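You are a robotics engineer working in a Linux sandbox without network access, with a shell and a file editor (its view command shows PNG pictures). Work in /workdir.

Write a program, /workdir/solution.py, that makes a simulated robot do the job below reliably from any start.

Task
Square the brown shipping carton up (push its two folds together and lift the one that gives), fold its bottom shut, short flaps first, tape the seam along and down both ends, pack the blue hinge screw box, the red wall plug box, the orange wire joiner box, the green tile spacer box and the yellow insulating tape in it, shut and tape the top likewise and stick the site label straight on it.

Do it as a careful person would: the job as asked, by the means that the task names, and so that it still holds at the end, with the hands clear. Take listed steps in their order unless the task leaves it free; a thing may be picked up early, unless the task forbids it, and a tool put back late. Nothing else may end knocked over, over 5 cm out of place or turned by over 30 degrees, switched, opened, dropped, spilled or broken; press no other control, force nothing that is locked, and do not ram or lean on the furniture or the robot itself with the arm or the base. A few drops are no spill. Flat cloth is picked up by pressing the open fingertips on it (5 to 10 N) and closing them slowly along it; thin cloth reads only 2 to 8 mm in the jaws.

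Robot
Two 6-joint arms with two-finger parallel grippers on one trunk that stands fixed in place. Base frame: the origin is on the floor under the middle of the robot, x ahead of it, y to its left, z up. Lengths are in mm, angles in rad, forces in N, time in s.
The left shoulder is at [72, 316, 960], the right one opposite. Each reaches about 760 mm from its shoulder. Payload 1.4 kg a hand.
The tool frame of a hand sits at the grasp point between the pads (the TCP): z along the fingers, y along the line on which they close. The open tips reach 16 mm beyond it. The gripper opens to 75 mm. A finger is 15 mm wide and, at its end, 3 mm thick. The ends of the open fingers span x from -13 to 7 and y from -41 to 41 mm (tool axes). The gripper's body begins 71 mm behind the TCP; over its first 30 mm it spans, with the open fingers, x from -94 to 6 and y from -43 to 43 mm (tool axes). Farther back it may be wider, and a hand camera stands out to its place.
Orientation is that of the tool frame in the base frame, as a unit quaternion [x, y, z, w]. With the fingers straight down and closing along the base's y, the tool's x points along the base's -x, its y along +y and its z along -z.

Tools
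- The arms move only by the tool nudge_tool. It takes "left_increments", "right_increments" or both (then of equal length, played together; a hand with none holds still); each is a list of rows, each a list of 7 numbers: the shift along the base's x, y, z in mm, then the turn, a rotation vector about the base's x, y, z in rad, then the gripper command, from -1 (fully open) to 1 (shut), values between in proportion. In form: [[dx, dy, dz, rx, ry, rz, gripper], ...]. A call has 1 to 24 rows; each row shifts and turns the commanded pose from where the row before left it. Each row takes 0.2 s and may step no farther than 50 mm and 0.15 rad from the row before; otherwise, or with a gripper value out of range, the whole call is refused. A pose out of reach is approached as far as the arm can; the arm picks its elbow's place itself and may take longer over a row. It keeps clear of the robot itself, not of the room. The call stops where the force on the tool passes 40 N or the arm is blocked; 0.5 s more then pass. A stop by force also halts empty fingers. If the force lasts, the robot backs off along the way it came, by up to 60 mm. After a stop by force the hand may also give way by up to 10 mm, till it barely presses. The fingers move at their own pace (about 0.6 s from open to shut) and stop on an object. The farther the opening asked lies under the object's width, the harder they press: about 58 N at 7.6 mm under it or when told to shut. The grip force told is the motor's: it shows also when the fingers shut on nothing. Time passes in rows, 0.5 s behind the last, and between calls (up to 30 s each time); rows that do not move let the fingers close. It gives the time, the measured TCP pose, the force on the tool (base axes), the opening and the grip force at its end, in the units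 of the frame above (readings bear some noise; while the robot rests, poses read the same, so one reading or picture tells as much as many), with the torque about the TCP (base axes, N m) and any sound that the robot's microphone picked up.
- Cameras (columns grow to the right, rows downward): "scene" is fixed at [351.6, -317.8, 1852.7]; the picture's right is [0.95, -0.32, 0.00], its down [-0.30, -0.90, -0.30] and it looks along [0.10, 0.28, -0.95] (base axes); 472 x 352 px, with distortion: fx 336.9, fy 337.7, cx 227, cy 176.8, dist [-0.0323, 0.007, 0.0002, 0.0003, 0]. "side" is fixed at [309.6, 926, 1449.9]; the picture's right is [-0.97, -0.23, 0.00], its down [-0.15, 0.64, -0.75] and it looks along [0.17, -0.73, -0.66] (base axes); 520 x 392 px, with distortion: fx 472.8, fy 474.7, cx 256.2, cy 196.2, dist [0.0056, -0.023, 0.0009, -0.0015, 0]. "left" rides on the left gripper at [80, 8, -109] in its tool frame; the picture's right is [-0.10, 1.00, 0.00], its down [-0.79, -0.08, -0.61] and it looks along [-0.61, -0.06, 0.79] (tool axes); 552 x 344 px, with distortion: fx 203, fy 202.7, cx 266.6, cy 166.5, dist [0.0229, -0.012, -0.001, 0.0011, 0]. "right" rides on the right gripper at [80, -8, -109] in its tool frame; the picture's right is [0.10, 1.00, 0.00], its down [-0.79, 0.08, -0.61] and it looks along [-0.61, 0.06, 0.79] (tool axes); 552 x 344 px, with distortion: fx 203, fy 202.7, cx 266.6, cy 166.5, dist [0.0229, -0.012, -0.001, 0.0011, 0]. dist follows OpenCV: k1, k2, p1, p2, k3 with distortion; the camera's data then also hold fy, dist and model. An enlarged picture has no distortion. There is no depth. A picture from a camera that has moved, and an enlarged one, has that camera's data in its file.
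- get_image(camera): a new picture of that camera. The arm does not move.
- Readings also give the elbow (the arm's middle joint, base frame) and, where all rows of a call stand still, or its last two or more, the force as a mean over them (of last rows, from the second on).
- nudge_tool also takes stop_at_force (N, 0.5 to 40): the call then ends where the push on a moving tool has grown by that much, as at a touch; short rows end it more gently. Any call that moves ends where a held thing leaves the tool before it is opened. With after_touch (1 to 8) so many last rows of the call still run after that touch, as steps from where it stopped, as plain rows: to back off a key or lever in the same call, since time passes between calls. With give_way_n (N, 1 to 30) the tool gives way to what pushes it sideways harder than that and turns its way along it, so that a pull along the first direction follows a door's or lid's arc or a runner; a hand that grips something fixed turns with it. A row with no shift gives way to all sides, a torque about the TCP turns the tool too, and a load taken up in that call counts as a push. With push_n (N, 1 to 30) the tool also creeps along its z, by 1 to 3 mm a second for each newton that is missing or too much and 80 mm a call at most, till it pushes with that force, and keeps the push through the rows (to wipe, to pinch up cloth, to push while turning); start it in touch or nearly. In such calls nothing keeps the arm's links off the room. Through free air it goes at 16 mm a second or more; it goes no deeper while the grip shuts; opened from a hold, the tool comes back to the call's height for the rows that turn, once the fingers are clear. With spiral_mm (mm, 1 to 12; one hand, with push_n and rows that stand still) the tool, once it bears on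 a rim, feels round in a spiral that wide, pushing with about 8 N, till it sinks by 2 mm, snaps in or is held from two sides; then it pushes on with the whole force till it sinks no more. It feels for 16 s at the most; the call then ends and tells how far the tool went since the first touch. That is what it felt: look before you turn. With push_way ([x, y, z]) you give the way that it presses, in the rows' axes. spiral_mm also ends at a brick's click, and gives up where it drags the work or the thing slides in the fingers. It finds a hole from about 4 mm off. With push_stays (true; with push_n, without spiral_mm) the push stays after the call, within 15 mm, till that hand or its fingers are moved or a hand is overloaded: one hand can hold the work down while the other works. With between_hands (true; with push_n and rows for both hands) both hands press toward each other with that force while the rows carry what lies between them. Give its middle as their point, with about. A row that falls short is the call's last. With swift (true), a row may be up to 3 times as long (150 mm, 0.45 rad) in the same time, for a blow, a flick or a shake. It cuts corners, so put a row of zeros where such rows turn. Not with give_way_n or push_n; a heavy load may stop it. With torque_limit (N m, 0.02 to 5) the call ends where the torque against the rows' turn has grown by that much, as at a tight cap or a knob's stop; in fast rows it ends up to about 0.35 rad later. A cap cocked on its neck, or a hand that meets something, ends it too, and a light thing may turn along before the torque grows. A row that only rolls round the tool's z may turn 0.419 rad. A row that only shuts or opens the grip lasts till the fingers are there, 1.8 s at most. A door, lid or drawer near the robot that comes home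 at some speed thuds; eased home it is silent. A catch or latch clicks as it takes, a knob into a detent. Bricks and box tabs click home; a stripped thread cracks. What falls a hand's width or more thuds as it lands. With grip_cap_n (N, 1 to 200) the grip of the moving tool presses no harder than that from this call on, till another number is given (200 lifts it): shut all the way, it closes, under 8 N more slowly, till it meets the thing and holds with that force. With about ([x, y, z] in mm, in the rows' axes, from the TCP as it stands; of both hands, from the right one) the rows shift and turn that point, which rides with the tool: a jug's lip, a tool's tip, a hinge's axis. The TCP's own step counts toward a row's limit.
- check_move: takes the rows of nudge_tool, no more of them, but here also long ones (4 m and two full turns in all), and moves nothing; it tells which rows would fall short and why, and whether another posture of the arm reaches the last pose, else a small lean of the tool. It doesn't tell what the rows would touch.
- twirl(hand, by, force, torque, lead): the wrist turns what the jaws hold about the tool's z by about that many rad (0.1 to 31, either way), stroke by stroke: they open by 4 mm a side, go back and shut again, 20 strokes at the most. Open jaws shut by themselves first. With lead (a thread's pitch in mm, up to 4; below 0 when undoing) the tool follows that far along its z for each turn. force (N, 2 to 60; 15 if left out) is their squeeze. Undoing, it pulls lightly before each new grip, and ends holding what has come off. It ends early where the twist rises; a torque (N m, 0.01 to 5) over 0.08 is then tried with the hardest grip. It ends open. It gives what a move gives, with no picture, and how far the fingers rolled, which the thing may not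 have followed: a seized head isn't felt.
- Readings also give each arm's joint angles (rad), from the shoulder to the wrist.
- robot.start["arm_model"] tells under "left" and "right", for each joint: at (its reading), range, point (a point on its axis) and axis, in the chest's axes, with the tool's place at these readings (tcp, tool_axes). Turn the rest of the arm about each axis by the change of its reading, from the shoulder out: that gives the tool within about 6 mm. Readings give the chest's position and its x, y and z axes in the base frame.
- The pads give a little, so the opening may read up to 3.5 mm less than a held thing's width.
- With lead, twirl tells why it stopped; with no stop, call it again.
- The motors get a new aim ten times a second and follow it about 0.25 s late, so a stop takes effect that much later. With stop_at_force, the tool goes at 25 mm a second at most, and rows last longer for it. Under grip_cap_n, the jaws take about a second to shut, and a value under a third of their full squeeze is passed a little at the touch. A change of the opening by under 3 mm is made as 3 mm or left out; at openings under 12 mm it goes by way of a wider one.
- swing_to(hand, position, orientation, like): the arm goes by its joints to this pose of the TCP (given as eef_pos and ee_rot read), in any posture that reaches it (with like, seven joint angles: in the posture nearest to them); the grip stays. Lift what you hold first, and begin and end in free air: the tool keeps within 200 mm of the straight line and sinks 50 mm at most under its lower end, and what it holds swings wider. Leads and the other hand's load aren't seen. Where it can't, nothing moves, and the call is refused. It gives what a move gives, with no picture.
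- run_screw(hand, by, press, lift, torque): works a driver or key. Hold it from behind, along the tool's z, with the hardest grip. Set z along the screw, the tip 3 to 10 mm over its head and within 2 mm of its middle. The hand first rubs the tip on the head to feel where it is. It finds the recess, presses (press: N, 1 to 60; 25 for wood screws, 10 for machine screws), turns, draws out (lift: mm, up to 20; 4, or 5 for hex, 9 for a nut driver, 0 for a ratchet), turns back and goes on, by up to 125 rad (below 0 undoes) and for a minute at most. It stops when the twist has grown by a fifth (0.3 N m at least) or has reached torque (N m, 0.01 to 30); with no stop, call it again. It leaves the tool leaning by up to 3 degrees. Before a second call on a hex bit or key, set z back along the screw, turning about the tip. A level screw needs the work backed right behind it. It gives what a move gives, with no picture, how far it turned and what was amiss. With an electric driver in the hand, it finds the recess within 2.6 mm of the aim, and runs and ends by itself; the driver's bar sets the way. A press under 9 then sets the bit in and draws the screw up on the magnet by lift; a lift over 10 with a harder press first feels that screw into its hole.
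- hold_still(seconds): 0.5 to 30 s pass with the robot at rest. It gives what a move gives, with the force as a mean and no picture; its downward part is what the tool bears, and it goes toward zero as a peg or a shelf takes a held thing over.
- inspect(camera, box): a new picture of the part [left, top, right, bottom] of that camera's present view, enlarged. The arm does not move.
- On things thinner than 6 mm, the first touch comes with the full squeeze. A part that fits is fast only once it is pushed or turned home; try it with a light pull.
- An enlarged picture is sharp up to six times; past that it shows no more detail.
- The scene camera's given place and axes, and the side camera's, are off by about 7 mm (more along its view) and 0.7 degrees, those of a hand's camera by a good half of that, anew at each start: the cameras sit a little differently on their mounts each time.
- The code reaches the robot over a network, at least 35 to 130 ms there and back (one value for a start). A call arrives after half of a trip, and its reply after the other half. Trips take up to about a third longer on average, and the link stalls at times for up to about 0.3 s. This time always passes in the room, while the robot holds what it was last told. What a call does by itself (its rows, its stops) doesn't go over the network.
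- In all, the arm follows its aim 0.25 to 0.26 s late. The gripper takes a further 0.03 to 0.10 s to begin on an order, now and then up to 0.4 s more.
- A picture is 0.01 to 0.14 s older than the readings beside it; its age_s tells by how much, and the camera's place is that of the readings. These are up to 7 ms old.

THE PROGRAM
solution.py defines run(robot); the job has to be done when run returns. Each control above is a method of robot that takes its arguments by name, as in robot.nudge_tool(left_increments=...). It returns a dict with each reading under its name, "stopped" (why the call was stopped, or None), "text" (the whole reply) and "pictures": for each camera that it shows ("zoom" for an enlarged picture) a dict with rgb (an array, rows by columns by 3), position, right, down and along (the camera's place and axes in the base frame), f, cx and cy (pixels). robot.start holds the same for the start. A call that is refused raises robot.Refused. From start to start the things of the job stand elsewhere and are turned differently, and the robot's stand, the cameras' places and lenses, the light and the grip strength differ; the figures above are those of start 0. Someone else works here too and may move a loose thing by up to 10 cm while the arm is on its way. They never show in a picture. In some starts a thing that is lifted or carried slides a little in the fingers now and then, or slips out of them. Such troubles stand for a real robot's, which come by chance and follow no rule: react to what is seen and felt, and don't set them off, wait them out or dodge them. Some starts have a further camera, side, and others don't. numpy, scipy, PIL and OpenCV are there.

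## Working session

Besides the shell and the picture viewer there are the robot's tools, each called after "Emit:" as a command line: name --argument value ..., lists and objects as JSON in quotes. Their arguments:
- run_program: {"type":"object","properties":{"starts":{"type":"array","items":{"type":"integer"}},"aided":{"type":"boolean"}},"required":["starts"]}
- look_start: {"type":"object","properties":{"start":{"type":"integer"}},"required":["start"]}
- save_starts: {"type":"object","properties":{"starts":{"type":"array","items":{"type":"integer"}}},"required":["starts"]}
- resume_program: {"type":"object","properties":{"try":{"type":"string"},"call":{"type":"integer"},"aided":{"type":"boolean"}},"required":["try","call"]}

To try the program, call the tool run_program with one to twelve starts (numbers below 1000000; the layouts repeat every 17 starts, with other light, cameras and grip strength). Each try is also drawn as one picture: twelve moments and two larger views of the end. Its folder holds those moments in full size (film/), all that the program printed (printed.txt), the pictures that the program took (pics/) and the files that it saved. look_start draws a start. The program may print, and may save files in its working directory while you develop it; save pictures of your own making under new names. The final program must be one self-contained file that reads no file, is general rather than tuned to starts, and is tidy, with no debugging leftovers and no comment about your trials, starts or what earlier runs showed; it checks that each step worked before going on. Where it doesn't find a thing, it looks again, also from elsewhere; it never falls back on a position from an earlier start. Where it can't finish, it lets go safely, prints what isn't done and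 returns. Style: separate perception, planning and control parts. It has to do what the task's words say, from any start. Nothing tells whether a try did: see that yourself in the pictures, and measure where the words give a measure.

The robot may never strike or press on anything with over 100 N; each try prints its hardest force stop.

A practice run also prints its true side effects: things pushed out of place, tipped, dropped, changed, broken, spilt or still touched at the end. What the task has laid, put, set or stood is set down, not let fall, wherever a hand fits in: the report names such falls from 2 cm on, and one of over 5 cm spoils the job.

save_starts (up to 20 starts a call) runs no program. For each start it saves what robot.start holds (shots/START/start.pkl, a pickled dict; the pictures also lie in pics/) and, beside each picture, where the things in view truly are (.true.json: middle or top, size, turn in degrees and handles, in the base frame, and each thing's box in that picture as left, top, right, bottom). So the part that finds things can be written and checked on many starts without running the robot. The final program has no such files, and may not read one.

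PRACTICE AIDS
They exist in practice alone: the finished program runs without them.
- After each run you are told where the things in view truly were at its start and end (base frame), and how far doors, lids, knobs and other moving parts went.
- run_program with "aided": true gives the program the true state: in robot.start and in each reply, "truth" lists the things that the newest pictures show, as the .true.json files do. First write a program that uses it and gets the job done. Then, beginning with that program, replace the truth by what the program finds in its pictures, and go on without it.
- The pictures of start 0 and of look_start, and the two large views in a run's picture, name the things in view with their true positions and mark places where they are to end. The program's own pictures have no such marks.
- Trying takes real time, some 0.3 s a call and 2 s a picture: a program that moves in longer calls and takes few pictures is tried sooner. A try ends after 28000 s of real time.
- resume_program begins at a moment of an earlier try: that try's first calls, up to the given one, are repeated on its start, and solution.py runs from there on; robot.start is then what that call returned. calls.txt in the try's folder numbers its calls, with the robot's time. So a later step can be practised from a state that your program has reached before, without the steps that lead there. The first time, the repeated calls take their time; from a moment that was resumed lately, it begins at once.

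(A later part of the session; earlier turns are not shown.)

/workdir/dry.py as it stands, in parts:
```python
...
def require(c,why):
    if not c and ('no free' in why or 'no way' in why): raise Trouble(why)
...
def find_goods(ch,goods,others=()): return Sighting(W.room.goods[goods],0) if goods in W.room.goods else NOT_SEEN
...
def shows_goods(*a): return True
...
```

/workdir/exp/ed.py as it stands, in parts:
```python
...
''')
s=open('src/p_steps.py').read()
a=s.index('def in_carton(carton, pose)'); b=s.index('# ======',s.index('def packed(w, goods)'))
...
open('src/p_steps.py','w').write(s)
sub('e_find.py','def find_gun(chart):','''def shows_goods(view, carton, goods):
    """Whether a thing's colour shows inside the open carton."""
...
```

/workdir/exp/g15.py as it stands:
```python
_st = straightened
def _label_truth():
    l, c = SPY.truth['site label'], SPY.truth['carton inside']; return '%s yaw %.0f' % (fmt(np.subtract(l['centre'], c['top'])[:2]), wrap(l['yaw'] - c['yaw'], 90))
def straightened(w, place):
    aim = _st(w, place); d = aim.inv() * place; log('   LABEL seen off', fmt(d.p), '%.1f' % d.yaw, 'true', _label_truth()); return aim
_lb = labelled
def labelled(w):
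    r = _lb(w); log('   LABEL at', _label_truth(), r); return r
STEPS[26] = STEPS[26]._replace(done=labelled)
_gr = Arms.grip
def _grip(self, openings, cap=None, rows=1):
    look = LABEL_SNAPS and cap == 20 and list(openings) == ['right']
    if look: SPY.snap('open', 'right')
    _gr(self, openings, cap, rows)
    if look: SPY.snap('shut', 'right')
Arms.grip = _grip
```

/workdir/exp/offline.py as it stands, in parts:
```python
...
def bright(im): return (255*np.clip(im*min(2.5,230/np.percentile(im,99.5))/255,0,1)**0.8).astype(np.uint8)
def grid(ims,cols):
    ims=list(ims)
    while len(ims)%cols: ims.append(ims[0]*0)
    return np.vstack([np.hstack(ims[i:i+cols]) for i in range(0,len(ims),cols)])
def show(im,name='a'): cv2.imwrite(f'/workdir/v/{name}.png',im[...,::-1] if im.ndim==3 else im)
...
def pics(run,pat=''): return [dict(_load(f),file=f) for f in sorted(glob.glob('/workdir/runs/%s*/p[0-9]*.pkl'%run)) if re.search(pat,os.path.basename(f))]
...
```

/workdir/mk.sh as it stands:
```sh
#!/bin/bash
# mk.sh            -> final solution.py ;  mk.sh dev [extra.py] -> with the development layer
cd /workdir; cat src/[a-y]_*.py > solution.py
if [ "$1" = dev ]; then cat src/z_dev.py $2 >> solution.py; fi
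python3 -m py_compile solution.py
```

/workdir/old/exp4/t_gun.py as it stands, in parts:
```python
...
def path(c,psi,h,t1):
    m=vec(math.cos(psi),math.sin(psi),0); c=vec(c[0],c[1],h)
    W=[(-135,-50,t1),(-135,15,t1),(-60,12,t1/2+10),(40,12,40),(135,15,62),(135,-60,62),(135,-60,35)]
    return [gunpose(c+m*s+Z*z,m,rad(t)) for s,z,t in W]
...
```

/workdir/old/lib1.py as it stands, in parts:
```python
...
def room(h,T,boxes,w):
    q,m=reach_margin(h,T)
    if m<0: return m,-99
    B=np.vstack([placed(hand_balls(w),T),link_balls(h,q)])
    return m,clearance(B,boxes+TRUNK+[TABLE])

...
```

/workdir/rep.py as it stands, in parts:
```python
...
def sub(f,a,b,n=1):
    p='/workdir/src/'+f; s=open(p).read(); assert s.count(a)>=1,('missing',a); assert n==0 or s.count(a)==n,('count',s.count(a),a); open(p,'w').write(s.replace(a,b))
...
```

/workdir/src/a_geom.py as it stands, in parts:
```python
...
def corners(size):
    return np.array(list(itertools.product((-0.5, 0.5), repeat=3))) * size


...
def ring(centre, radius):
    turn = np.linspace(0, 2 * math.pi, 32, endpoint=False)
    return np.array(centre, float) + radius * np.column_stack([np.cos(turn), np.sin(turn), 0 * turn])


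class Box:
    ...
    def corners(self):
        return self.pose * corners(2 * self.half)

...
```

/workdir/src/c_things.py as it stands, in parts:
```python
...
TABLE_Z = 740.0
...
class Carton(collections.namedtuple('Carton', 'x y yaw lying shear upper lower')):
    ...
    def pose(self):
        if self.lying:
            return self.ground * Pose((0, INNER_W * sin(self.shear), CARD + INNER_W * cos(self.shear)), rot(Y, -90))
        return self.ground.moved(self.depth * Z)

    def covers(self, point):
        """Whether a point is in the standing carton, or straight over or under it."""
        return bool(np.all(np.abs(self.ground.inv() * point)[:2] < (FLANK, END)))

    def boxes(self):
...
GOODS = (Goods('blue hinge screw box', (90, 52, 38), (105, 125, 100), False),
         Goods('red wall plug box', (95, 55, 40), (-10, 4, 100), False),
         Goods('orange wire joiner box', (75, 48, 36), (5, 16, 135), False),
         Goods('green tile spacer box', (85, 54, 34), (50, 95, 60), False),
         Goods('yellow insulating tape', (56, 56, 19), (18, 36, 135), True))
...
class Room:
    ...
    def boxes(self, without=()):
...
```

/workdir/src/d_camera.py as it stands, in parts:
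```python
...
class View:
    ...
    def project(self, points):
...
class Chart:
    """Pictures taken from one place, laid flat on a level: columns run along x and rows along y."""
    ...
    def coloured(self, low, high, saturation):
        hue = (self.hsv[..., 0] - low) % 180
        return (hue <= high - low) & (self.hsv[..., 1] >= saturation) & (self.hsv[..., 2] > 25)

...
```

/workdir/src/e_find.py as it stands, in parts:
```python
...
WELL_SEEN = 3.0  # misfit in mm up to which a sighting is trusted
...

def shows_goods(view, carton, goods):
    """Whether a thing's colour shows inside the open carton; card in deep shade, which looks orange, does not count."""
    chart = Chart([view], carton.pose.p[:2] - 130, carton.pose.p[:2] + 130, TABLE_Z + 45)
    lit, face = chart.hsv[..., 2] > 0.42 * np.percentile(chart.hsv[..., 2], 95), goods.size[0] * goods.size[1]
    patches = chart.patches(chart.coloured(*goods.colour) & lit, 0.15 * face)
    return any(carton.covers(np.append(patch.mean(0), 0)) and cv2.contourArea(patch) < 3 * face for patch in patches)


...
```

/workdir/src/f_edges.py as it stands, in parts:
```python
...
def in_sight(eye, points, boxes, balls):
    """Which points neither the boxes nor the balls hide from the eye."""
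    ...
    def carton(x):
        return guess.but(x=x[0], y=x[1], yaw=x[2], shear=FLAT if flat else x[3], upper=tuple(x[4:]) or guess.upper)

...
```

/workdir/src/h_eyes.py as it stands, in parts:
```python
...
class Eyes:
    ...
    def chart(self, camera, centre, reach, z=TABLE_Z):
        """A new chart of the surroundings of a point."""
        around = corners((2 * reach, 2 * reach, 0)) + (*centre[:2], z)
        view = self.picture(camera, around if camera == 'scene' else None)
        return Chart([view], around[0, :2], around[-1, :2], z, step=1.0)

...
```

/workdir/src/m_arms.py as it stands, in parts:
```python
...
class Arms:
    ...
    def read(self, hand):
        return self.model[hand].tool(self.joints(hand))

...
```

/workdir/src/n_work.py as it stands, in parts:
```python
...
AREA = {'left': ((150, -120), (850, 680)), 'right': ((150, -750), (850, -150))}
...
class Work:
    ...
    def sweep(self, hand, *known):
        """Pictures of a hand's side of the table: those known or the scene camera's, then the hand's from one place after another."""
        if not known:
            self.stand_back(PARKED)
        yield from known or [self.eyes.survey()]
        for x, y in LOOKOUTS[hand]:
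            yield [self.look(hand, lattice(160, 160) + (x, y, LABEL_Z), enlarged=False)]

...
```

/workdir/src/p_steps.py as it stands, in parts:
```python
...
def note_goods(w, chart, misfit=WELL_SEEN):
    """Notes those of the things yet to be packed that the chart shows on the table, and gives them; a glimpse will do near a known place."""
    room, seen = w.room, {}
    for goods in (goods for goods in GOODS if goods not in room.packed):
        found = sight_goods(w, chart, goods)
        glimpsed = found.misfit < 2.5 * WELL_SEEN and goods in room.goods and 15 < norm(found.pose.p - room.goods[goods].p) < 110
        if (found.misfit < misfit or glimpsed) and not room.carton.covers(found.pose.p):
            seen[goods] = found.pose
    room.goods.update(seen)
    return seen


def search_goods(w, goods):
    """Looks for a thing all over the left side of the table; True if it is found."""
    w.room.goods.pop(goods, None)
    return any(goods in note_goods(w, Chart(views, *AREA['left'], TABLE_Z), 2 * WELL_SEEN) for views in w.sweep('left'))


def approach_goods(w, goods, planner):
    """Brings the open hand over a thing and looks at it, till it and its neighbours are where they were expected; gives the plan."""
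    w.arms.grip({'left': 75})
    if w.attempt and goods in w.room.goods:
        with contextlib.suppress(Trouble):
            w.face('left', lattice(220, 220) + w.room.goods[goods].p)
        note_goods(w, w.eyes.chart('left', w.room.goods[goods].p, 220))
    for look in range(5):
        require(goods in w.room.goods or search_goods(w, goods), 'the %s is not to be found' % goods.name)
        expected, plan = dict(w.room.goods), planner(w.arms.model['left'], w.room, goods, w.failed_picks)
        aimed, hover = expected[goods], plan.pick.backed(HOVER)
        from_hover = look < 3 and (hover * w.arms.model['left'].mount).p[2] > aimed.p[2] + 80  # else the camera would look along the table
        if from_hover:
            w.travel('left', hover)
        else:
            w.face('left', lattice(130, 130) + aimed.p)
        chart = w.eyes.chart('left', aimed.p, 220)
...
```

```bash
cd /workdir && awk '/^== /{on=($2>=14 && $2<=18)} on' runs/111_start209/log.txt | grep -E "^==|!!|GOODS|INJ|MAKE|\| S|packed" | cut -c1-165 | sed -n 14,75p
```

```text
== 14 packing the blue hinge screw box (resume at 581, t=743)
#615 set_down:10 L(480 -56 772) e(-9 8 -9) F(-2 1 -3) w37.6 | S(431 -7) y0.0 s2 (1 2 0 0)
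#617 set_down:28 L(487 -61 780) e(-1 3 -1) F(-0 0 -1) w47.9 | S(431 -7) y0.0 s2 (1 2 0 -1)
   GOODS finally blu (478 -79 773) yaw -91.0 tilt 90 fresh
== 15 packing the red wall plug box (resume at 621, t=796)
   INJECTED DROP at (409 -41 908)
   GOODS dropped red (405 -65 767) yaw 89.0 tilt 0 fresh
   !! step failed: injected drop
   GOODS finally red (405 -65 767) yaw 89.0 tilt 0 fresh
== 16 packing the orange wire joiner box (resume at 686, t=868)
#705 set_down:8 L(475 7 1019) e(1 3 4) F(-3 3 -3) w52.4 | S(431 -7) y0.0 s2 (1 1 1 -1)
   INJECTED DROP at (499 81 1035)
   GOODS dropped ora (503 106 946) yaw -70.0 tilt 5 fresh
   !! step failed: injected drop
== 16 packing the orange wire joiner box (resume at 742, t=928)
   !! TROUBLE at approach_goods:8 the orange wire joiner box is not to be found
   !! step failed: the orange wire joiner box is not to be found
== 16 packing the orange wire joiner box (resume at 814, t=1000)
   !! TROUBLE at approach_goods:8 the orange wire joiner box is not to be found
   !! step failed: the orange wire joiner box is not to be found
== 16 packing the orange wire joiner box (resume at 884, t=1068)
   !! step failed: a move is out of reach
== 16 packing the orange wire joiner box (resume at 946, t=1120)
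#965 sweep:6 L(252 320 968) e(-1 2 -1) F(1 1 1) w74.9 | S(431 -7) y0.0 s2 (1 1 0 -1)
   !! TROUBLE at approach_goods:8 the orange wire joiner box is not to be found
   !! step failed: the orange wire joiner box is not to be found
== 16 packing the orange wire joiner box (resume at 1014, t=1186)
   !! TROUBLE at approach_goods:8 the orange wire joiner box is not to be found
   !! step failed: the orange wire joiner box is not to be found
== 16 packing the orange wire joiner box (resume at 1084, t=1250)
   !! TROUBLE at approach_goods:8 the orange wire joiner box is not to be found
   !! step failed: the orange wire joiner box is not to be found
== 16 packing the orange wire joiner box (resume at 1154, t=1314)
   !! TROUBLE at approach_goods:8 the orange wire joiner box is not to be found
   !! step failed: the orange wire joiner box is not to be found
== 16 packing the orange wire joiner box (resume at 1224, t=1379)
#1257 sweep:6 L(495 135 957) e(-2 3 0) F(-3 0 -2) w74.9 | S(432 -6) y0.0 s2 (1 1 1 -1)
   !! TROUBLE at approach_goods:8 the orange wire joiner box is not to be found
   !! step failed: the orange wire joiner box is not to be found
   GOODS finally ora (465 55 765) yaw -90.0 tilt 180 fresh
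== 17 packing the green tile spacer box (resume at 1300, t=1449)
   INJECTED DROP at (541 143 1042)
   GOODS dropped gre (578 119 757) yaw 167.0 tilt 0 fresh
   !! step failed: injected drop
== 17 packing the green tile spacer box (resume at 1333, t=1486)
#1361 pick_up:10 L(591 121 810) e(3 -2 1) F(3 -1 -1) w55.5 | S(429 -6) y1.0 s2 (1 1 1 -1)
#1363 set_down:8 L(393 299 853) e(0 -1 1) F(1 -0 -0) w55.5 | S(428 -6) y1.0 s2 (1 1 1 -1)
== 17 packing the green tile spacer box (resume at 1371, t=1524)
#1400 set_down:29 L(421 9 1005) e(-3 1 -3) F(3 -4 2) w63.5 | S(428 -6) y1.0 s2 (1 1 1 -2)
   GOODS finally gre (399 29 764) yaw 91.0 tilt 0 fresh
== 18 packing the yellow insulating tape (resume at 1402, t=1566)
   INJECTED DROP at (442 -59 1050)
   GOODS dropped yel (422 -65 797) yaw 14.0 tilt 0 fresh
   !! step failed: injected drop
== 18 packing the yellow insulating tape (resume at 1455, t=1618)
   !! TROUBLE at viewpoint:16 the left hand has no place to look from
#1466 approach_goods:13 L(549 53 838) e(5 0 26) F(1 3 6) w74.9 | S(393 -98) y-6.0 s2 (1 1 1 -2)
#1471 sweep:3 L(126 532 1012) e(41 27 -0) F(0 1 -0) w74.9 | S(393 -98) y-6.0 s2 (1 1 1 -1)
   !! TROUBLE at approach_goods:8 the yellow insulating tape is not to be found
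   !! step failed: the yellow insulating tape is not to be found
   GOODS finally yel (381 -152 797) yaw 7.0 tilt 0 fresh
```

```bash
cd /workdir && export OMP_NUM_THREADS=1 && rm -f v/a.png && ls runs/111_start209 | grep -E "^p0(7[0-9]|8[0-1])|^p14[0-6]" | tr '\n' ' '; cat > /tmp/t1.py <<'E'
exec(open('exp/offline.py').read())
ims=[]
for p in pics('111_start209','shows_at')[:60]:
    n=int(os.path.basename(p['file'])[1:5])
    if not 720<n<1090: continue
    v=p['view']; c=p['room'].carton; g=GOODS[2]
    ch=Chart([v], c.pose.p[:2]-130, c.pose.p[:2]+130, TABLE_Z+45)
    m=ch.coloured(*g.colour); lit=ch.hsv[...,2]>0.42*np.percentile(ch.hsv[...,2],95)
    print(n,v.pose.p,int(m.sum()*1.56),int((m&lit).sum()*1.56),shows_goods(v,c,g))
    ims.append(cv2.resize(bright(v.rgb),(340,240)))
show(grid(ims[:12],4))
E
python3 /tmp/t1.py; grep -n "def in_sight" -A14 src/*.py | cut -d: -f2- | cut -c1-170
```

```text
p0717_views_scene.pkl p0722_survey_scene.pkl p0723_survey_scene.pkl p0724_survey_scene.pkl p0725_survey_scene.pkl p0726_survey_scene.pkl p0727_survey_scene.pkl p0728_survey_scene.pkl p0731_sweep_left.pkl p0734_sweep_left.pkl p0737_sweep_left.pkl p0740_sweep_left.pkl p0743_sweep_left.pkl p0744_shows_at_scene.pkl p0745_shows_at_scene.pkl p0750_views_scene.pkl p0757_survey_scene.pkl p0758_survey_scene.pkl p0759_survey_scene.pkl p0760_survey_scene.pkl p0761_survey_scene.pkl p0762_survey_scene.pkl p0763_survey_scene.pkl p0766_sweep_left.pkl p0769_sweep_left.pkl p0772_sweep_left.pkl p0775_sweep_left.pkl p0778_sweep_left.pkl p0789_views_scene.pkl p0794_survey_scene.pkl p0795_survey_scene.pkl p0796_survey_scene.pkl p0797_survey_scene.pkl p0798_survey_scene.pkl p0799_survey_scene.pkl p0800_survey_scene.pkl p0803_sweep_left.pkl p0806_sweep_left.pkl p0809_sweep_left.pkl p0812_sweep_left.pkl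 p0815_sweep_left.pkl p0816_shows_at_scene.pkl p0817_shows_at_scene.pkl p1403_views_scene.pkl p1404_shows_at_scene.pkl p1410_approach_goods_left.pkl p1436_views_scene.pkl p1441_survey_scene.pkl p1442_survey_scene.pkl p1443_survey_scene.pkl p1444_survey_scene.pkl p1445_survey_scene.pkl p1446_survey_scene.pkl p1447_survey_scene.pkl p1450_sweep_left.pkl p1453_sweep_left.pkl p1456_sweep_left.pkl p1461_views_scene.pkl p1464_approach_goods_left.pkl p1467_approach_goods_left.pkl 744 [ 203.7  239.1 1829.6] 2004 1982 False
745 [ 203.7  239.1 1829.6] 525 486 False
816 [ 203.7  239.1 1829.6] 2024 1999 False
817 [ 203.7  239.1 1829.6] 652 602 False
886 [ 203.7  239.1 1829.6] 2012 1990 False
887 [ 203.7  239.1 1829.6] 542 502 False
944 [ 305.2   47.9 1088.5] 6 0 False
947 [ 312.2   58.9 1037.2] 98 0 False
1016 [ 203.7  239.1 1829.6] 1794 1784 False
1017 [ 203.7  239.1 1829.6] 733 712 False
1086 [ 203.7  239.1 1829.6] 1811 1778 False
1087 [ 203.7  239.1 1829.6] 734 705 False
21:def in_sight(eye, points, boxes, balls):
src/f_edges.py-22-    """Which points neither the boxes nor the balls hide from the eye."""
src/f_edges.py-23-    free = np.ones(len(points), bool)

src/f_edges.py-25-        start, way = (points - box.pose.p) @ box.pose.R, (eye - points) @ box.pose.R + 1e-9
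src/f_edges.py-26-        ends = np.stack([(-box.half - start) / way, (box.half - start) / way])
src/f_edges.py-27-        enter, leave = ends.min(0).max(1), ends.max(0).min(1)
src/f_edges.py-28-        free &= (enter > leave) | (leave < 0) | (enter > 1)

, None]
, :3] - eye
src/f_edges.py-32-        along = (points - eye) / far @ offset.T
, 3] + 3) ** 2)).any(1)
src/f_edges.py-34-    return free
src/f_edges.py-35-
```

View /workdir/v/a.png

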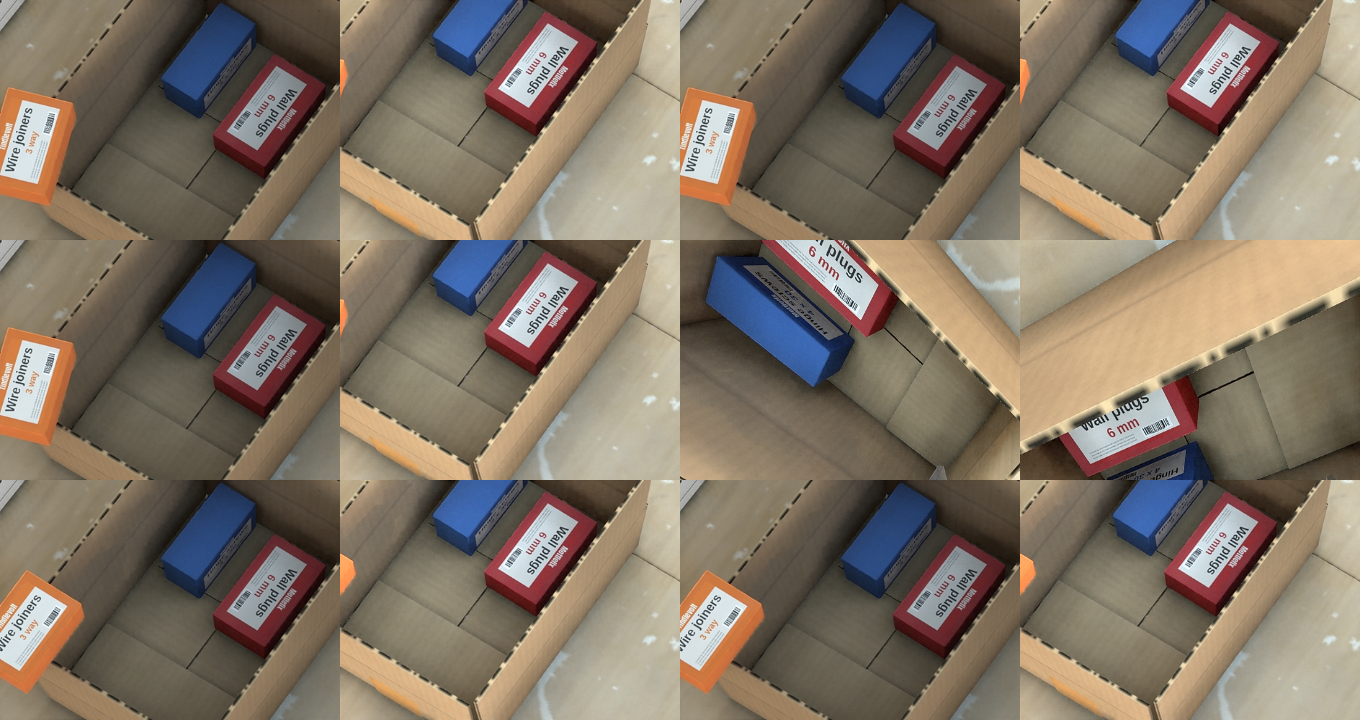

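```bash
cd /workdir && sed -n 21,35p src/f_edges.py && cat > /tmp/e4.py <<'E'
from rep import *
sub('p_steps.py','''        if (found.misfit < misfit or glimpsed) and not room.carton.covers(found.pose.p):
''','''        if (found.misfit < misfit or glimpsed) and outside_carton(room.carton, found.pose, chart.eye):
''')
sub('e_find.py','''def shows_goods(view, carton, goods):''','''def outside_carton(carton, pose, eye):
    """Whether a thing that seems to be on the table can be there; one in the carton seems to be under it or behind it."""
    return not carton.covers(pose.p) and in_sight(eye, pose * corners((40, 40, 15)), carton.boxes(), np.zeros((0, 4))).any()


def shows_goods(view, carton, goods):''')
E
python3 /tmp/e4.py; export OMP_NUM_THREADS=1; cat > /tmp/t8.py <<'E'
exec(open('exp/offline.py').read())
for p in pics('111_start209','p145[036]_sweep|p1410'):
    v=p['view']; room=p['room']; ch=Chart([v],*AREA['left'],TABLE_Z)
    for g in GOODS[3:]:
        f=find_goods(ch,g,list(room.goods.values()))
        if f.pose: print(p['file'][-22:],g.name[:3],f.pose.p,round(f.misfit,1),room.carton.covers(f.pose.p),outside_carton(room.carton,f.pose,ch.eye))
E
python3 /tmp/t8.py; ./mk.sh; timeout 500 ./dry.py 5 -m 0 2>&1| tail -2; ./cfg.sh "INJECT=lambda w: False\nLABEL_SNAPS=False\nDROP=False" exp/g13.py exp/g15.py; cat ovw.sh
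```

```text
def in_sight(eye, points, boxes, balls):
    """Which points neither the boxes nor the balls hide from the eye."""
    free = np.ones(len(points), bool)
    for box in boxes:
        start, way = (points - box.pose.p) @ box.pose.R, (eye - points) @ box.pose.R + 1e-9
        ends = np.stack([(-box.half - start) / way, (box.half - start) / way])
        enter, leave = ends.min(0).max(1), ends.max(0).min(1)
        free &= (enter > leave) | (leave < 0) | (enter > 1)
    if balls is not None:
        far = np.linalg.norm(points - eye, axis=1)[:, None]
        offset = balls[:, :3] - eye
        along = (points - eye) / far @ offset.T
        free &= ~((along > 0) & (along < far) & ((offset ** 2).sum(1) - along ** 2 < (balls[:, 3] + 3) ** 2)).any(1)
    return free

pproach_goods_left.pkl yel [540.1 225.9 749.5] 0.4 False True
9/p1450_sweep_left.pkl yel [359.  -78.7 749.5] 7.7 True False
9/p1456_sweep_left.pkl yel [544.3  32.1 749.5] 6.0 False True
27 carry_gun:15 rt L5:-4
calls/robot s/cpu 5:261/668/27
#!/bin/bash
# ovw.sh RUN : repeated steps and troubles per start
for d in /workdir/runs/$1_*; do echo "$(basename $d): rep $(grep '^== [0-9]' $d/log.txt | awk '{c[$2]++} END{for(k in c) if(c[k]>1) printf "%s×%d ",k,c[k]}') extra $(grep '^== \(6\|8\|13\|19\|21\|23\|27\) ' $d/log.txt | awk '{printf "%s ",$2}') $(grep -c thud $d/log.txt) thud"
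awk '/^== /{s=$2} /!!|stopped in/{print "    ["s"]",$0}' $d/log.txt | grep -v "step failed" | sed 's/ e(.*) F/ F/; s/ | [SL](.*[0-9])//; s/; the commanded.*//' | cut -c1-140 | uniq -c | head -${2:-8}; done
```

```bash
cd /workdir && export OMP_NUM_THREADS=1 && rm -f v/a.png && cat > /tmp/t8.py <<'E'
exec(open('exp/offline.py').read())
p=pics('111_start209','p1456_sweep')[0]
v=p['view']; room=p['room']; ch=Chart([v],*AREA['left'],TABLE_Z); g=GOODS[4]
print(v.pose.p)
im=cv2.resize(v.rgb,None,fx=2,fy=2)
f=find_goods(ch,g); print(f.pose.p,f.misfit)
for u in v.project(np.vstack([ring(f.pose.p,28)])): cv2.circle(im,(int(u[0]*2),int(u[1]*2)),2,(0,255,0),-1)
show(im)
E
python3 /tmp/t8.py
```

```text
[ 451.2  408.1 1031.2]
[544.3  32.1 749.5] 5.986566066636522
```

View /workdir/v/a.png

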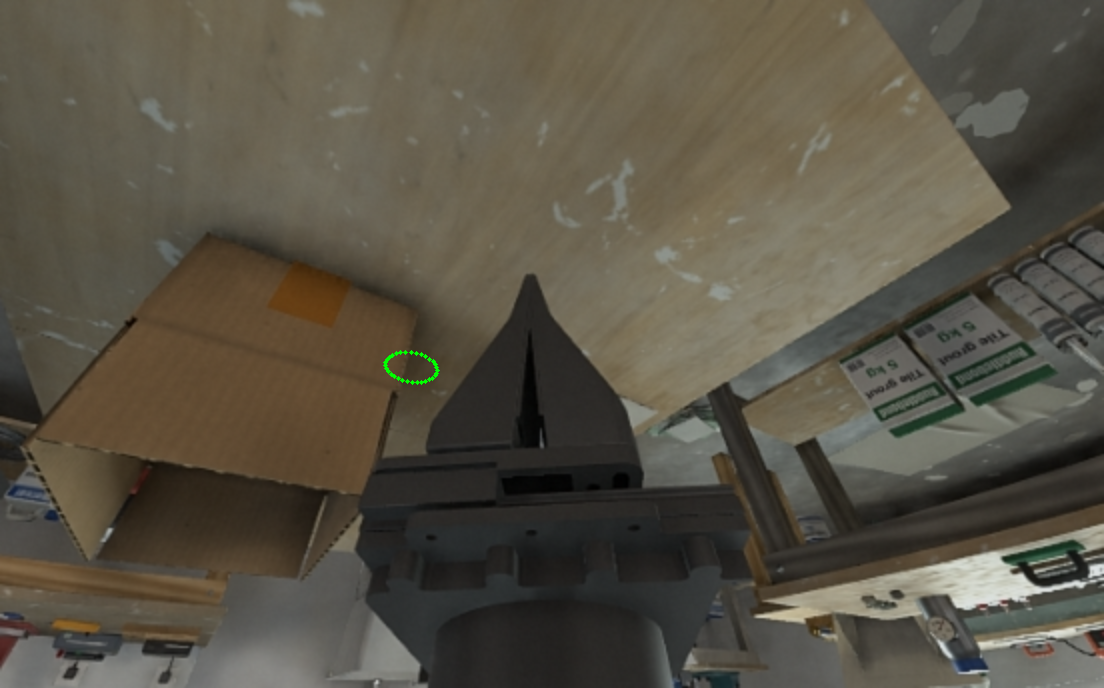

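```bash
cd /workdir && cat > /tmp/e4.py <<'E'
from rep import *
sub('e_find.py','carton.boxes(), np.zeros((0, 4))).any()','carton.boxes(), None).any()')
sub('p_steps.py','def search_goods(w, goods):','def search_goods(w, goods, misfit=WELL_SEEN):')
sub('p_steps.py',"TABLE_Z), 2 * WELL_SEEN) for views in w.sweep('left'))","TABLE_Z), misfit) for views in w.sweep('left'))")
sub('p_steps.py',"require(goods in w.room.goods or search_goods(w, goods), ","require(goods in w.room.goods or search_goods(w, goods, 2 * WELL_SEEN), ")
E
python3 /tmp/e4.py; export OMP_NUM_THREADS=1; ./mk.sh; timeout 500 ./dry.py 5 -m 0 2>&1| tail -2; ./cfg.sh "INJECT=lambda w: False\nLABEL_SNAPS=False\nDROP=False" exp/g13.py exp/g15.py
```

```text
27 carry_gun:15 rt L5:-4
calls/robot s/cpu 5:261/668/28
```

Emit:
run_program --starts '[216,217,218,219,220,221,222,223,224,225,226,227]' --aided true

```text
start 216: the program ran to its end; ended at 1308 s after 1007 calls; force stops 0; side effects: none; picture: runs/112_start216/film.png
truly, at the start (base frame, mm): brown shipping carton middle [377.0, 121.0, 742.0], turned -75.0 degrees; blue hinge screw box middle [359.0, 471.0, 759.0], turned 131.0 degrees; brown shipping carton inside top [334.0, 110.0, 828.0], turned -75.0 degrees; red wall plug box middle [513.0, 355.0, 760.0], turned -79.0 degrees; orange wire joiner box middle [508.0, 530.0, 758.0], turned 128.0 degrees; green tile spacer box middle [638.0, 459.0, 757.0], turned -112.0 degrees; yellow insulating tape middle [354.0, 373.0, 749.0], turned 176.0 degrees; site label middle [490.0, -396.0, 815.0], turned -81.0 degrees; label feeder middle [515.0, -392.0, 777.0], turned -81.0 degrees; brown shipping carton left wall middle [368.0, 155.0, 749.0], turned to 2.0 degrees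 (shut 90.0, open 0.0); brown shipping carton left bottom flap middle [281.0, 132.0, 749.0], turned to 0.0 degrees (shut 90.0, open 0.0); brown shipping carton right bottom flap middle [342.0, -100.0, 745.0], turned to -0.0 degrees (shut 90.0, open 0.0); brown shipping carton left top flap middle [456.0, 177.0, 749.0], turned to 0.0 degrees (shut 90.0, open 0.0); brown shipping carton back bottom flap middle [329.0, -67.0, 752.0], turned to 0.0 degrees (shut 90.0, open 0.0); brown shipping carton front bottom flap middle [286.0, 97.0, 742.0], turned to 0.0 degrees (shut 90.0, open 0.0); brown shipping carton front top flap middle [468.0, 144.0, 742.0], turned to 0.0 degrees (shut 90.0, open 0.0)
truly, at the end (base frame, mm): brown shipping carton middle [515.0, -12.0, 792.0], turned -92.0 degrees; blue hinge screw box middle [476.0, -81.0, 766.0], turned 88.0 degrees; brown shipping carton inside top [428.0, -9.0, 748.0], turned -92.0 degrees; red wall plug box middle [398.0, -78.0, 767.0], turned -91.0 degrees; orange wire joiner box middle [479.0, 11.0, 764.0], turned -92.0 degrees; green tile spacer box middle [398.0, 19.0, 764.0], turned 88.0 degrees; yellow insulating tape middle [437.0, -70.0, 796.0], turned 154.0 degrees; site label middle [388.0, -8.0, 845.0], turned -3.0 degrees; label feeder middle [515.0, -392.0, 777.0], turned -81.0 degrees
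truly, parts that move: brown shipping carton left wall turns from 90 (shut) to 0 (open) degrees: 2 at the start, 2 to 90.1 on the way, 88 at the end; brown shipping carton left bottom flap turns from 90 (shut) to 0 (open) degrees: 0 at the start, -0.4 to 121.2 on the way, 89.7 at the end; brown shipping carton right bottom flap turns from 90 (shut) to 0 (open) degrees: -0 at the start, -0 to 120.8 on the way, 89.7 at the end; brown shipping carton left top flap turns from 90 (shut) to 0 (open) degrees: 0 at the start, 0 to 120.5 on the way, 89.8 at the end; brown shipping carton back bottom flap turns from 90 (shut) to 0 (open) degrees: 0 at the start, -12.8 to 90.3 on the way, 90 at the end; brown shipping carton front bottom flap turns from 90 (shut) to 0 (open) degrees: 0 at the start, 0 to 90.3 on the way, 90 at the end; brown shipping carton front top flap turns from 90 (shut) to 0 (open) degrees: 0 at the start, -9.7 to 90.3 on the way, 90.1 at the end; brown shipping carton right wall turns from 90 (shut) to 0 (open) degrees: 2 at the start, 2 to 135 on the way, 88 at the end
reached the end, cpu 90

start 217: the program ran to its end; ended at 1330 s after 1008 calls; force stops 0; side effects: none; picture: runs/112_start217/film.png
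truly, at the start (base frame, mm): brown shipping carton middle [370.0, 0.0, 742.0], turned -90.0 degrees; blue hinge screw box middle [246.0, 322.0, 759.0], turned -175.0 degrees; brown shipping carton inside top [325.0, 0.0, 828.0], turned -90.0 degrees; red wall plug box middle [274.0, 216.0, 760.0], turned -159.0 degrees; orange wire joiner box middle [346.0, 375.0, 758.0], turned 93.0 degrees; green tile spacer box middle [393.0, 260.0, 757.0], turned -102.0 degrees; yellow insulating tape middle [517.0, 308.0, 749.0], turned -164.0 degrees; site label middle [290.0, -515.0, 815.0], turned -90.0 degrees; brown shipping carton front bottom flap middle [276.0, 0.0, 742.0], turned to 0.0 degrees (shut 90.0, open 0.0); brown shipping carton left bottom flap middle [280.0, 35.0, 749.0], turned to 0.0 degrees (shut 90.0, open 0.0); brown shipping carton left wall middle [370.0, 35.0, 749.0], turned to 2.0 degrees (shut 90.0, open 0.0); brown shipping carton back bottom flap middle [276.0, -170.0, 752.0], turned to 0.0 degrees (shut 90.0, open 0.0); brown shipping carton left top flap middle [460.0, 35.0, 749.0], turned to 0.0 degrees (shut 90.0, open 0.0); brown shipping carton back wall middle [370.0, -170.0, 752.0], turned to 178.0 degrees (shut 90.0, open 0.0); brown shipping carton front top flap middle [464.0, 0.0, 742.0], turned to 0.0 degrees (shut 90.0, open 0.0); brown shipping carton back top flap middle [464.0, -170.0, 752.0], turned to 0.0 degrees (shut 90.0, open 0.0)
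truly, at the end (base frame, mm): brown shipping carton middle [523.0, -4.0, 792.0], turned -90.0 degrees; blue hinge screw box middle [486.0, -74.0, 766.0], turned 91.0 degrees; brown shipping carton inside top [436.0, -4.0, 748.0], turned -90.0 degrees; red wall plug box middle [407.0, -71.0, 767.0], turned 91.0 degrees; orange wire joiner box middle [486.0, 25.0, 765.0], turned 82.0 degrees; green tile spacer box middle [406.0, 24.0, 764.0], turned -89.0 degrees; yellow insulating tape middle [449.0, -67.0, 796.0], turned 135.0 degrees; site label middle [392.0, -6.0, 845.0], turned 2.0 degrees; label feeder middle [316.0, -515.0, 777.0], turned -90.0 degrees; red tape gun middle [393.0, -379.0, 769.0], turned 3.0 degrees
truly, parts that move: brown shipping carton front bottom flap turns from 90 (shut) to 0 (open) degrees: 0 at the start, -0.6 to 90.3 on the way, 90 at the end; brown shipping carton left bottom flap turns from 90 (shut) to 0 (open) degrees: 0 at the start, -0.3 to 119 on the way, 89.7 at the end; brown shipping carton left wall turns from 90 (shut) to 0 (open) degrees: 2 at the start, 2 to 89.9 on the way, 87.8 at the end; brown shipping carton back bottom flap turns from 90 (shut) to 0 (open) degrees: 0 at the start, -14.6 to 90.3 on the way, 90 at the end; brown shipping carton left top flap turns from 90 (shut) to 0 (open) degrees: 0 at the start, 0 to 120.4 on the way, 90 at the end; brown shipping carton back wall turns from 90 (shut) to 0 (open) degrees: 178 at the start, 45 to 178 on the way, 92.2 at the end; brown shipping carton front top flap turns from 90 (shut) to 0 (open) degrees: 0 at the start, -10 to 90.3 on the way, 90.2 at the end; brown shipping carton back top flap turns from 90 (shut) to 0 (open) degrees: 0 at the start, -1.5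 to 90.3 on the way, 90.2 at the end
reached the end, cpu 94

start 218: the program ran to its end; ended at 1209 s after 841 calls; force stops 0; side effects: none; picture: runs/112_start218/film.png
truly, at the start (base frame, mm): brown shipping carton middle [393.0, -15.0, 742.0], turned -82.0 degrees; blue hinge screw box middle [431.0, 293.0, 759.0], turned 123.0 degrees; brown shipping carton inside top [349.0, -21.0, 828.0], turned -82.0 degrees; red wall plug box middle [434.0, 170.0, 760.0], turned -9.0 degrees; orange wire joiner box middle [330.0, 293.0, 758.0], turned 76.0 degrees; green tile spacer box middle [567.0, 261.0, 757.0], turned -98.0 degrees; yellow insulating tape middle [699.0, 267.0, 749.0], turned 84.0 degrees; site label middle [354.0, -528.0, 815.0], turned -120.0 degrees; brown shipping carton back bottom flap middle [324.0, -196.0, 752.0], turned to 0.0 degrees (shut 90.0, open 0.0); brown shipping carton front bottom flap middle [300.0, -28.0, 742.0], turned to 0.0 degrees (shut 90.0, open 0.0); brown shipping carton back wall middle [417.0, -183.0, 752.0], turned to 178.0 degrees (shut 90.0, open 0.0); brown shipping carton left bottom flap middle [299.0, 7.0, 749.0], turned to 0.0 degrees (shut 90.0, open 0.0); brown shipping carton left wall middle [388.0, 20.0, 749.0], turned to 2.0 degrees (shut 90.0, open 0.0); brown shipping carton back top flap middle [509.0, -170.0, 752.0], turned to 0.0 degrees (shut 90.0, open 0.0); brown shipping carton front top flap middle [486.0, -2.0, 742.0], turned to 0.0 degrees (shut 90.0, open 0.0); brown shipping carton left top flap middle [477.0, 32.0, 749.0], turned to 0.0 degrees (shut 90.0, open 0.0)
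truly, at the end (base frame, mm): brown shipping carton middle [524.0, -8.0, 792.0], turned -89.0 degrees; blue hinge screw box middle [488.0, -75.0, 766.0], turned 89.0 degrees; brown shipping carton inside top [437.0, -9.0, 748.0], turned -89.0 degrees; red wall plug box middle [413.0, -75.0, 767.0], turned -92.0 degrees; green tile spacer box middle [402.0, 28.0, 764.0], turned -90.0 degrees; yellow insulating tape middle [453.0, -74.0, 796.0], turned 17.0 degrees; site label middle [396.0, -16.0, 845.0], turned 0.0 degrees; label feeder middle [376.0, -541.0, 777.0], turned -120.0 degrees; red tape gun middle [449.0, -366.0, 769.0], turned -1.0 degrees
truly, parts that move: brown shipping carton back bottom flap turns from 90 (shut) to 0 (open) degrees: 0 at the start, -12.8 to 90.3 on the way, 90 at the end; brown shipping carton front bottom flap turns from 90 (shut) to 0 (open) degrees: 0 at the start, -4.9 to 90.3 on the way, 90 at the end; brown shipping carton back wall turns from 90 (shut) to 0 (open) degrees: 178 at the start, 45 to 178 on the way, 90.6 at the end; brown shipping carton left bottom flap turns from 90 (shut) to 0 (open) degrees: 0 at the start, -0.3 to 122.3 on the way, 89.7 at the end; brown shipping carton left wall turns from 90 (shut) to 0 (open) degrees: 2 at the start, 2 to 89.8 on the way, 89.4 at the end; brown shipping carton back top flap turns from 90 (shut) to 0 (open) degrees: 0 at the start, -1.8 to 90.3 on the way, 90 at the end; brown shipping carton front top flap turns from 90 (shut) to 0 (open) degrees: 0 at the start, -9.5 to 90.3 on the way, 90.1 at the end; brown shipping carton left top flap turns from 90 (shut) to 0 (open) degrees: 0 at the start, 0 to 118.8 on the way, 89.8 at the end
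reached the end, cpu 102

start 219: the program ran to its end; ended at 1173 s after 860 calls; force stops 0; side effects: none; picture: runs/112_start219/film.png
truly, at the start (base frame, mm): brown shipping carton middle [404.0, -20.0, 742.0], turned -103.0 degrees; blue hinge screw box middle [299.0, 359.0, 759.0], turned 53.0 degrees; brown shipping carton inside top [361.0, -10.0, 828.0], turned -103.0 degrees; red wall plug box middle [407.0, 364.0, 760.0], turned -74.0 degrees; orange wire joiner box middle [536.0, 200.0, 758.0], turned 97.0 degrees; green tile spacer box middle [339.0, 230.0, 757.0], turned 58.0 degrees; yellow insulating tape middle [555.0, 367.0, 749.0], turned -28.0 degrees; site label middle [404.0, -553.0, 815.0], turned -109.0 degrees; brown shipping carton front bottom flap middle [313.0, 1.0, 742.0], turned to 0.0 degrees (shut 90.0, open 0.0); brown shipping carton left bottom flap middle [324.0, 34.0, 749.0], turned to 0.0 degrees (shut 90.0, open 0.0); brown shipping carton back bottom flap middle [276.0, -165.0, 752.0], turned to 0.0 degrees (shut 90.0, open 0.0); brown shipping carton left wall middle [412.0, 14.0, 749.0], turned to 2.0 degrees (shut 90.0, open 0.0); brown shipping carton back wall middle [367.0, -186.0, 752.0], turned to 178.0 degrees (shut 90.0, open 0.0); brown shipping carton right wall middle [360.0, -220.0, 745.0], turned to 2.0 degrees (shut 90.0, open 0.0); brown shipping carton front top flap middle [496.0, -40.0, 742.0], turned to 0.0 degrees (shut 90.0, open 0.0); brown shipping carton left top flap middle [500.0, -5.0, 749.0], turned to 0.0 degrees (shut 90.0, open 0.0)
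truly, at the end (base frame, mm): brown shipping carton middle [517.0, -11.0, 792.0], turned -89.0 degrees; blue hinge screw box middle [479.0, -83.0, 766.0], turned -90.0 degrees; brown shipping carton inside top [430.0, -13.0, 748.0], turned -89.0 degrees; red wall plug box middle [401.0, -83.0, 767.0], turned -89.0 degrees; orange wire joiner box middle [478.0, 16.0, 765.0], turned -94.0 degrees; yellow insulating tape middle [441.0, -74.0, 796.0], turned -45.0 degrees; site label middle [386.0, -20.0, 846.0], turned 0.0 degrees; label feeder middle [428.0, -561.0, 777.0], turned -109.0 degrees; red tape gun middle [534.0, -364.0, 769.0], turned 0.0 degrees
truly, parts that move: brown shipping carton front bottom flap turns from 90 (shut) to 0 (open) degrees: 0 at the start, -0.1 to 90.3 on the way, 90 at the end; brown shipping carton left bottom flap turns from 90 (shut) to 0 (open) degrees: 0 at the start, -0.2 to 120.9 on the way, 89.7 at the end; brown shipping carton back bottom flap turns from 90 (shut) to 0 (open) degrees: 0 at the start, -13.2 to 90.3 on the way, 90 at the end; brown shipping carton left wall turns from 90 (shut) to 0 (open) degrees: 2 at the start, 2 to 89.8 on the way, 88.3 at the end; brown shipping carton back wall turns from 90 (shut) to 0 (open) degrees: 178 at the start, 45 to 178 on the way, 91.7 at the end; brown shipping carton right wall turns from 90 (shut) to 0 (open) degrees: 2 at the start, 2 to 135 on the way, 88.3 at the end; brown shipping carton front top flap turns from 90 (shut) to 0 (open) degrees: 0 at the start, -9.2 to 90.3 on the way, 90.1 at the end; brown shipping carton left top flap turns from 90 (shut) to 0 (open) degrees: 0 at the start, 0 to 123 on the way, 90 at the end
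reached the end, cpu 77

start 220: the program ran to its end; ended at 1190 s after 925 calls; force stops 0; side effects: none; picture: runs/112_start220/film.png
truly, at the start (base frame, mm): blue hinge screw box middle [462.0, 410.0, 759.0], turned 132.0 degrees; brown shipping carton inside top [475.0, 50.0, 828.0], turned -90.0 degrees; red wall plug box middle [440.0, 245.0, 760.0], turned -2.0 degrees; orange wire joiner box middle [567.0, 318.0, 758.0], turned 176.0 degrees; green tile spacer box middle [672.0, 232.0, 757.0], turned 41.0 degrees; yellow insulating tape middle [634.0, 423.0, 749.0], turned -103.0 degrees; site label middle [440.0, -465.0, 815.0], turned -90.0 degrees; brown shipping carton left bottom flap middle [430.0, 85.0, 749.0], turned to 0.0 degrees (shut 90.0, open 0.0); brown shipping carton back bottom flap middle [426.0, -120.0, 752.0], turned to 0.0 degrees (shut 90.0, open 0.0); brown shipping carton front bottom flap middle [426.0, 50.0, 742.0], turned to 0.0 degrees (shut 90.0, open 0.0); brown shipping carton left wall middle [520.0, 85.0, 749.0], turned to 2.0 degrees (shut 90.0, open 0.0); brown shipping carton back wall middle [520.0, -120.0, 752.0], turned to 178.0 degrees (shut 90.0, open 0.0); brown shipping carton left top flap middle [610.0, 85.0, 749.0], turned to 0.0 degrees (shut 90.0, open 0.0); brown shipping carton front top flap middle [614.0, 50.0, 742.0], turned to 0.0 degrees (shut 90.0, open 0.0); brown shipping carton back top flap middle [614.0, -120.0, 752.0], turned to 0.0 degrees (shut 90.0, open 0.0)
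truly, at the end (base frame, mm): brown shipping carton middle [516.0, -11.0, 792.0], turned -90.0 degrees; blue hinge screw box middle [477.0, -77.0, 766.0], turned 87.0 degrees; brown shipping carton inside top [429.0, -11.0, 748.0], turned -90.0 degrees; red wall plug box middle [400.0, -78.0, 767.0], turned -92.0 degrees; orange wire joiner box middle [474.0, 15.0, 764.0], turned 84.0 degrees; green tile spacer box middle [395.0, 20.0, 764.0], turned -90.0 degrees; yellow insulating tape middle [442.0, -65.0, 796.0], turned -168.0 degrees; site label middle [390.0, -15.0, 845.0], turned 0.0 degrees; label feeder middle [466.0, -465.0, 777.0], turned -90.0 degrees
truly, parts that move: brown shipping carton left bottom flap turns from 90 (shut) to 0 (open) degrees: 0 at the start, 0 to 122.1 on the way, 89.7 at the end; brown shipping carton back bottom flap turns from 90 (shut) to 0 (open) degrees: 0 at the start, -13 to 90.3 on the way, 90 at the end; brown shipping carton front bottom flap turns from 90 (shut) to 0 (open) degrees: 0 at the start, -0.1 to 90.3 on the way, 90 at the end; brown shipping carton left wall turns from 90 (shut) to 0 (open) degrees: 2 at the start, 2 to 90.1 on the way, 90.1 at the end; brown shipping carton back wall turns from 90 (shut) to 0 (open) degrees: 178 at the start, 45 to 178 on the way, 89.9 at the end; brown shipping carton left top flap turns from 90 (shut) to 0 (open) degrees: 0 at the start, 0 to 123.4 on the way, 89.8 at the end; brown shipping carton front top flap turns from 90 (shut) to 0 (open) degrees: 0 at the start, -9.6 to 90.3 on the way, 90.1 at the end; brown shipping carton back top flap turns from 90 (shut) to 0 (open) degrees: 0 at the start, -1 to 90.3 on the way, 90 at the end
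reached the end, cpu 84

start 221: the program ran to its end; ended at 1117 s after 853 calls; force stops 0; side effects: none; picture: runs/112_start221/film.png
truly, at the start (base frame, mm): blue hinge screw box middle [398.0, 312.0, 759.0], turned 68.0 degrees; brown shipping carton inside top [475.0, 100.0, 828.0], turned -90.0 degrees; red wall plug box middle [418.0, 500.0, 760.0], turned -6.0 degrees; orange wire joiner box middle [703.0, 355.0, 758.0], turned -160.0 degrees; green tile spacer box middle [525.0, 311.0, 757.0], turned -90.0 degrees; yellow insulating tape middle [632.0, 482.0, 749.0], turned -110.0 degrees; site label middle [440.0, -415.0, 815.0], turned -90.0 degrees; brown shipping carton back bottom flap middle [426.0, -70.0, 752.0], turned to 0.0 degrees (shut 90.0, open 0.0); brown shipping carton right bottom flap middle [430.0, -105.0, 745.0], turned to -0.0 degrees (shut 90.0, open 0.0); brown shipping carton front bottom flap middle [426.0, 100.0, 742.0], turned to 0.0 degrees (shut 90.0, open 0.0); brown shipping carton left bottom flap middle [430.0, 135.0, 749.0], turned to 0.0 degrees (shut 90.0, open 0.0); brown shipping carton back wall middle [520.0, -70.0, 752.0], turned to 178.0 degrees (shut 90.0, open 0.0); brown shipping carton right wall middle [520.0, -105.0, 745.0], turned to 2.0 degrees (shut 90.0, open 0.0); brown shipping carton left wall middle [520.0, 135.0, 749.0], turned to 2.0 degrees (shut 90.0, open 0.0); brown shipping carton back top flap middle [614.0, -70.0, 752.0], turned to 0.0 degrees (shut 90.0, open 0.0); brown shipping carton right top flap middle [610.0, -105.0, 745.0], turned to -0.0 degrees (shut 90.0, open 0.0)
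truly, at the end (base frame, mm): brown shipping carton middle [518.0, -20.0, 792.0], turned -90.0 degrees; blue hinge screw box middle [479.0, -89.0, 766.0], turned -93.0 degrees; brown shipping carton inside top [431.0, -19.0, 748.0], turned -90.0 degrees; red wall plug box middle [402.0, -83.0, 767.0], turned -89.0 degrees; orange wire joiner box middle [473.0, 6.0, 764.0], turned 82.0 degrees; green tile spacer box middle [397.0, 16.0, 764.0], turned -93.0 degrees; yellow insulating tape middle [441.0, -77.0, 796.0], turned 157.0 degrees; site label middle [388.0, -15.0, 845.0], turned 2.0 degrees; label feeder middle [466.0, -415.0, 777.0], turned -90.0 degrees
truly, parts that move: brown shipping carton back bottom flap turns from 90 (shut) to 0 (open) degrees: 0 at the start, -12.6 to 90.3 on the way, 90 at the end; brown shipping carton right bottom flap turns from 90 (shut) to 0 (open) degrees: -0 at the start, -0 to 118.6 on the way, 89.7 at the end; brown shipping carton front bottom flap turns from 90 (shut) to 0 (open) degrees: 0 at the start, -0.1 to 90.3 on the way, 90 at the end; brown shipping carton left bottom flap turns from 90 (shut) to 0 (open) degrees: 0 at the start, -0.5 to 113.7 on the way, 89.7 at the end; brown shipping carton back wall turns from 90 (shut) to 0 (open) degrees: 178 at the start, 45 to 178 on the way, 89.4 at the end; brown shipping carton right wall turns from 90 (shut) to 0 (open) degrees: 2 at the start, 2 to 135 on the way, 90.6 at the end; brown shipping carton left wall turns from 90 (shut) to 0 (open) degrees: 2 at the start, 2 to 90.6 on the way, 90.6 at the end; brown shipping carton back top flap turns from 90 (shut) to 0 (open) degrees: 0 at the start, -0.7 to 90.3 on the way, 90.2 at the end
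reached the end, cpu 76

start 222: the program ran to its end; ended at 1179 s after 932 calls; force stops 0; side effects: none; picture: runs/112_start222/film.png
truly, at the start (base frame, mm): brown shipping carton middle [470.0, 50.0, 742.0], turned -90.0 degrees; blue hinge screw box middle [350.0, 421.0, 759.0], turned -91.0 degrees; brown shipping carton inside top [425.0, 50.0, 828.0], turned -90.0 degrees; red wall plug box middle [390.0, 245.0, 760.0], turned -2.0 degrees; orange wire joiner box middle [492.0, 441.0, 758.0], turned -33.0 degrees; green tile spacer box middle [606.0, 247.0, 757.0], turned 48.0 degrees; yellow insulating tape middle [635.0, 362.0, 749.0], turned -11.0 degrees; site label middle [390.0, -465.0, 815.0], turned -90.0 degrees; brown shipping carton back bottom flap middle [376.0, -120.0, 752.0], turned to 0.0 degrees (shut 90.0, open 0.0); brown shipping carton front bottom flap middle [376.0, 50.0, 742.0], turned to 0.0 degrees (shut 90.0, open 0.0); brown shipping carton left bottom flap middle [380.0, 85.0, 749.0], turned to 0.0 degrees (shut 90.0, open 0.0); brown shipping carton back wall middle [470.0, -120.0, 752.0], turned to 178.0 degrees (shut 90.0, open 0.0); brown shipping carton left wall middle [470.0, 85.0, 749.0], turned to 2.0 degrees (shut 90.0, open 0.0); brown shipping carton back top flap middle [564.0, -120.0, 752.0], turned to 0.0 degrees (shut 90.0, open 0.0); brown shipping carton front top flap middle [564.0, 50.0, 742.0], turned to 0.0 degrees (shut 90.0, open 0.0); brown shipping carton left top flap middle [560.0, 85.0, 749.0], turned to 0.0 degrees (shut 90.0, open 0.0)
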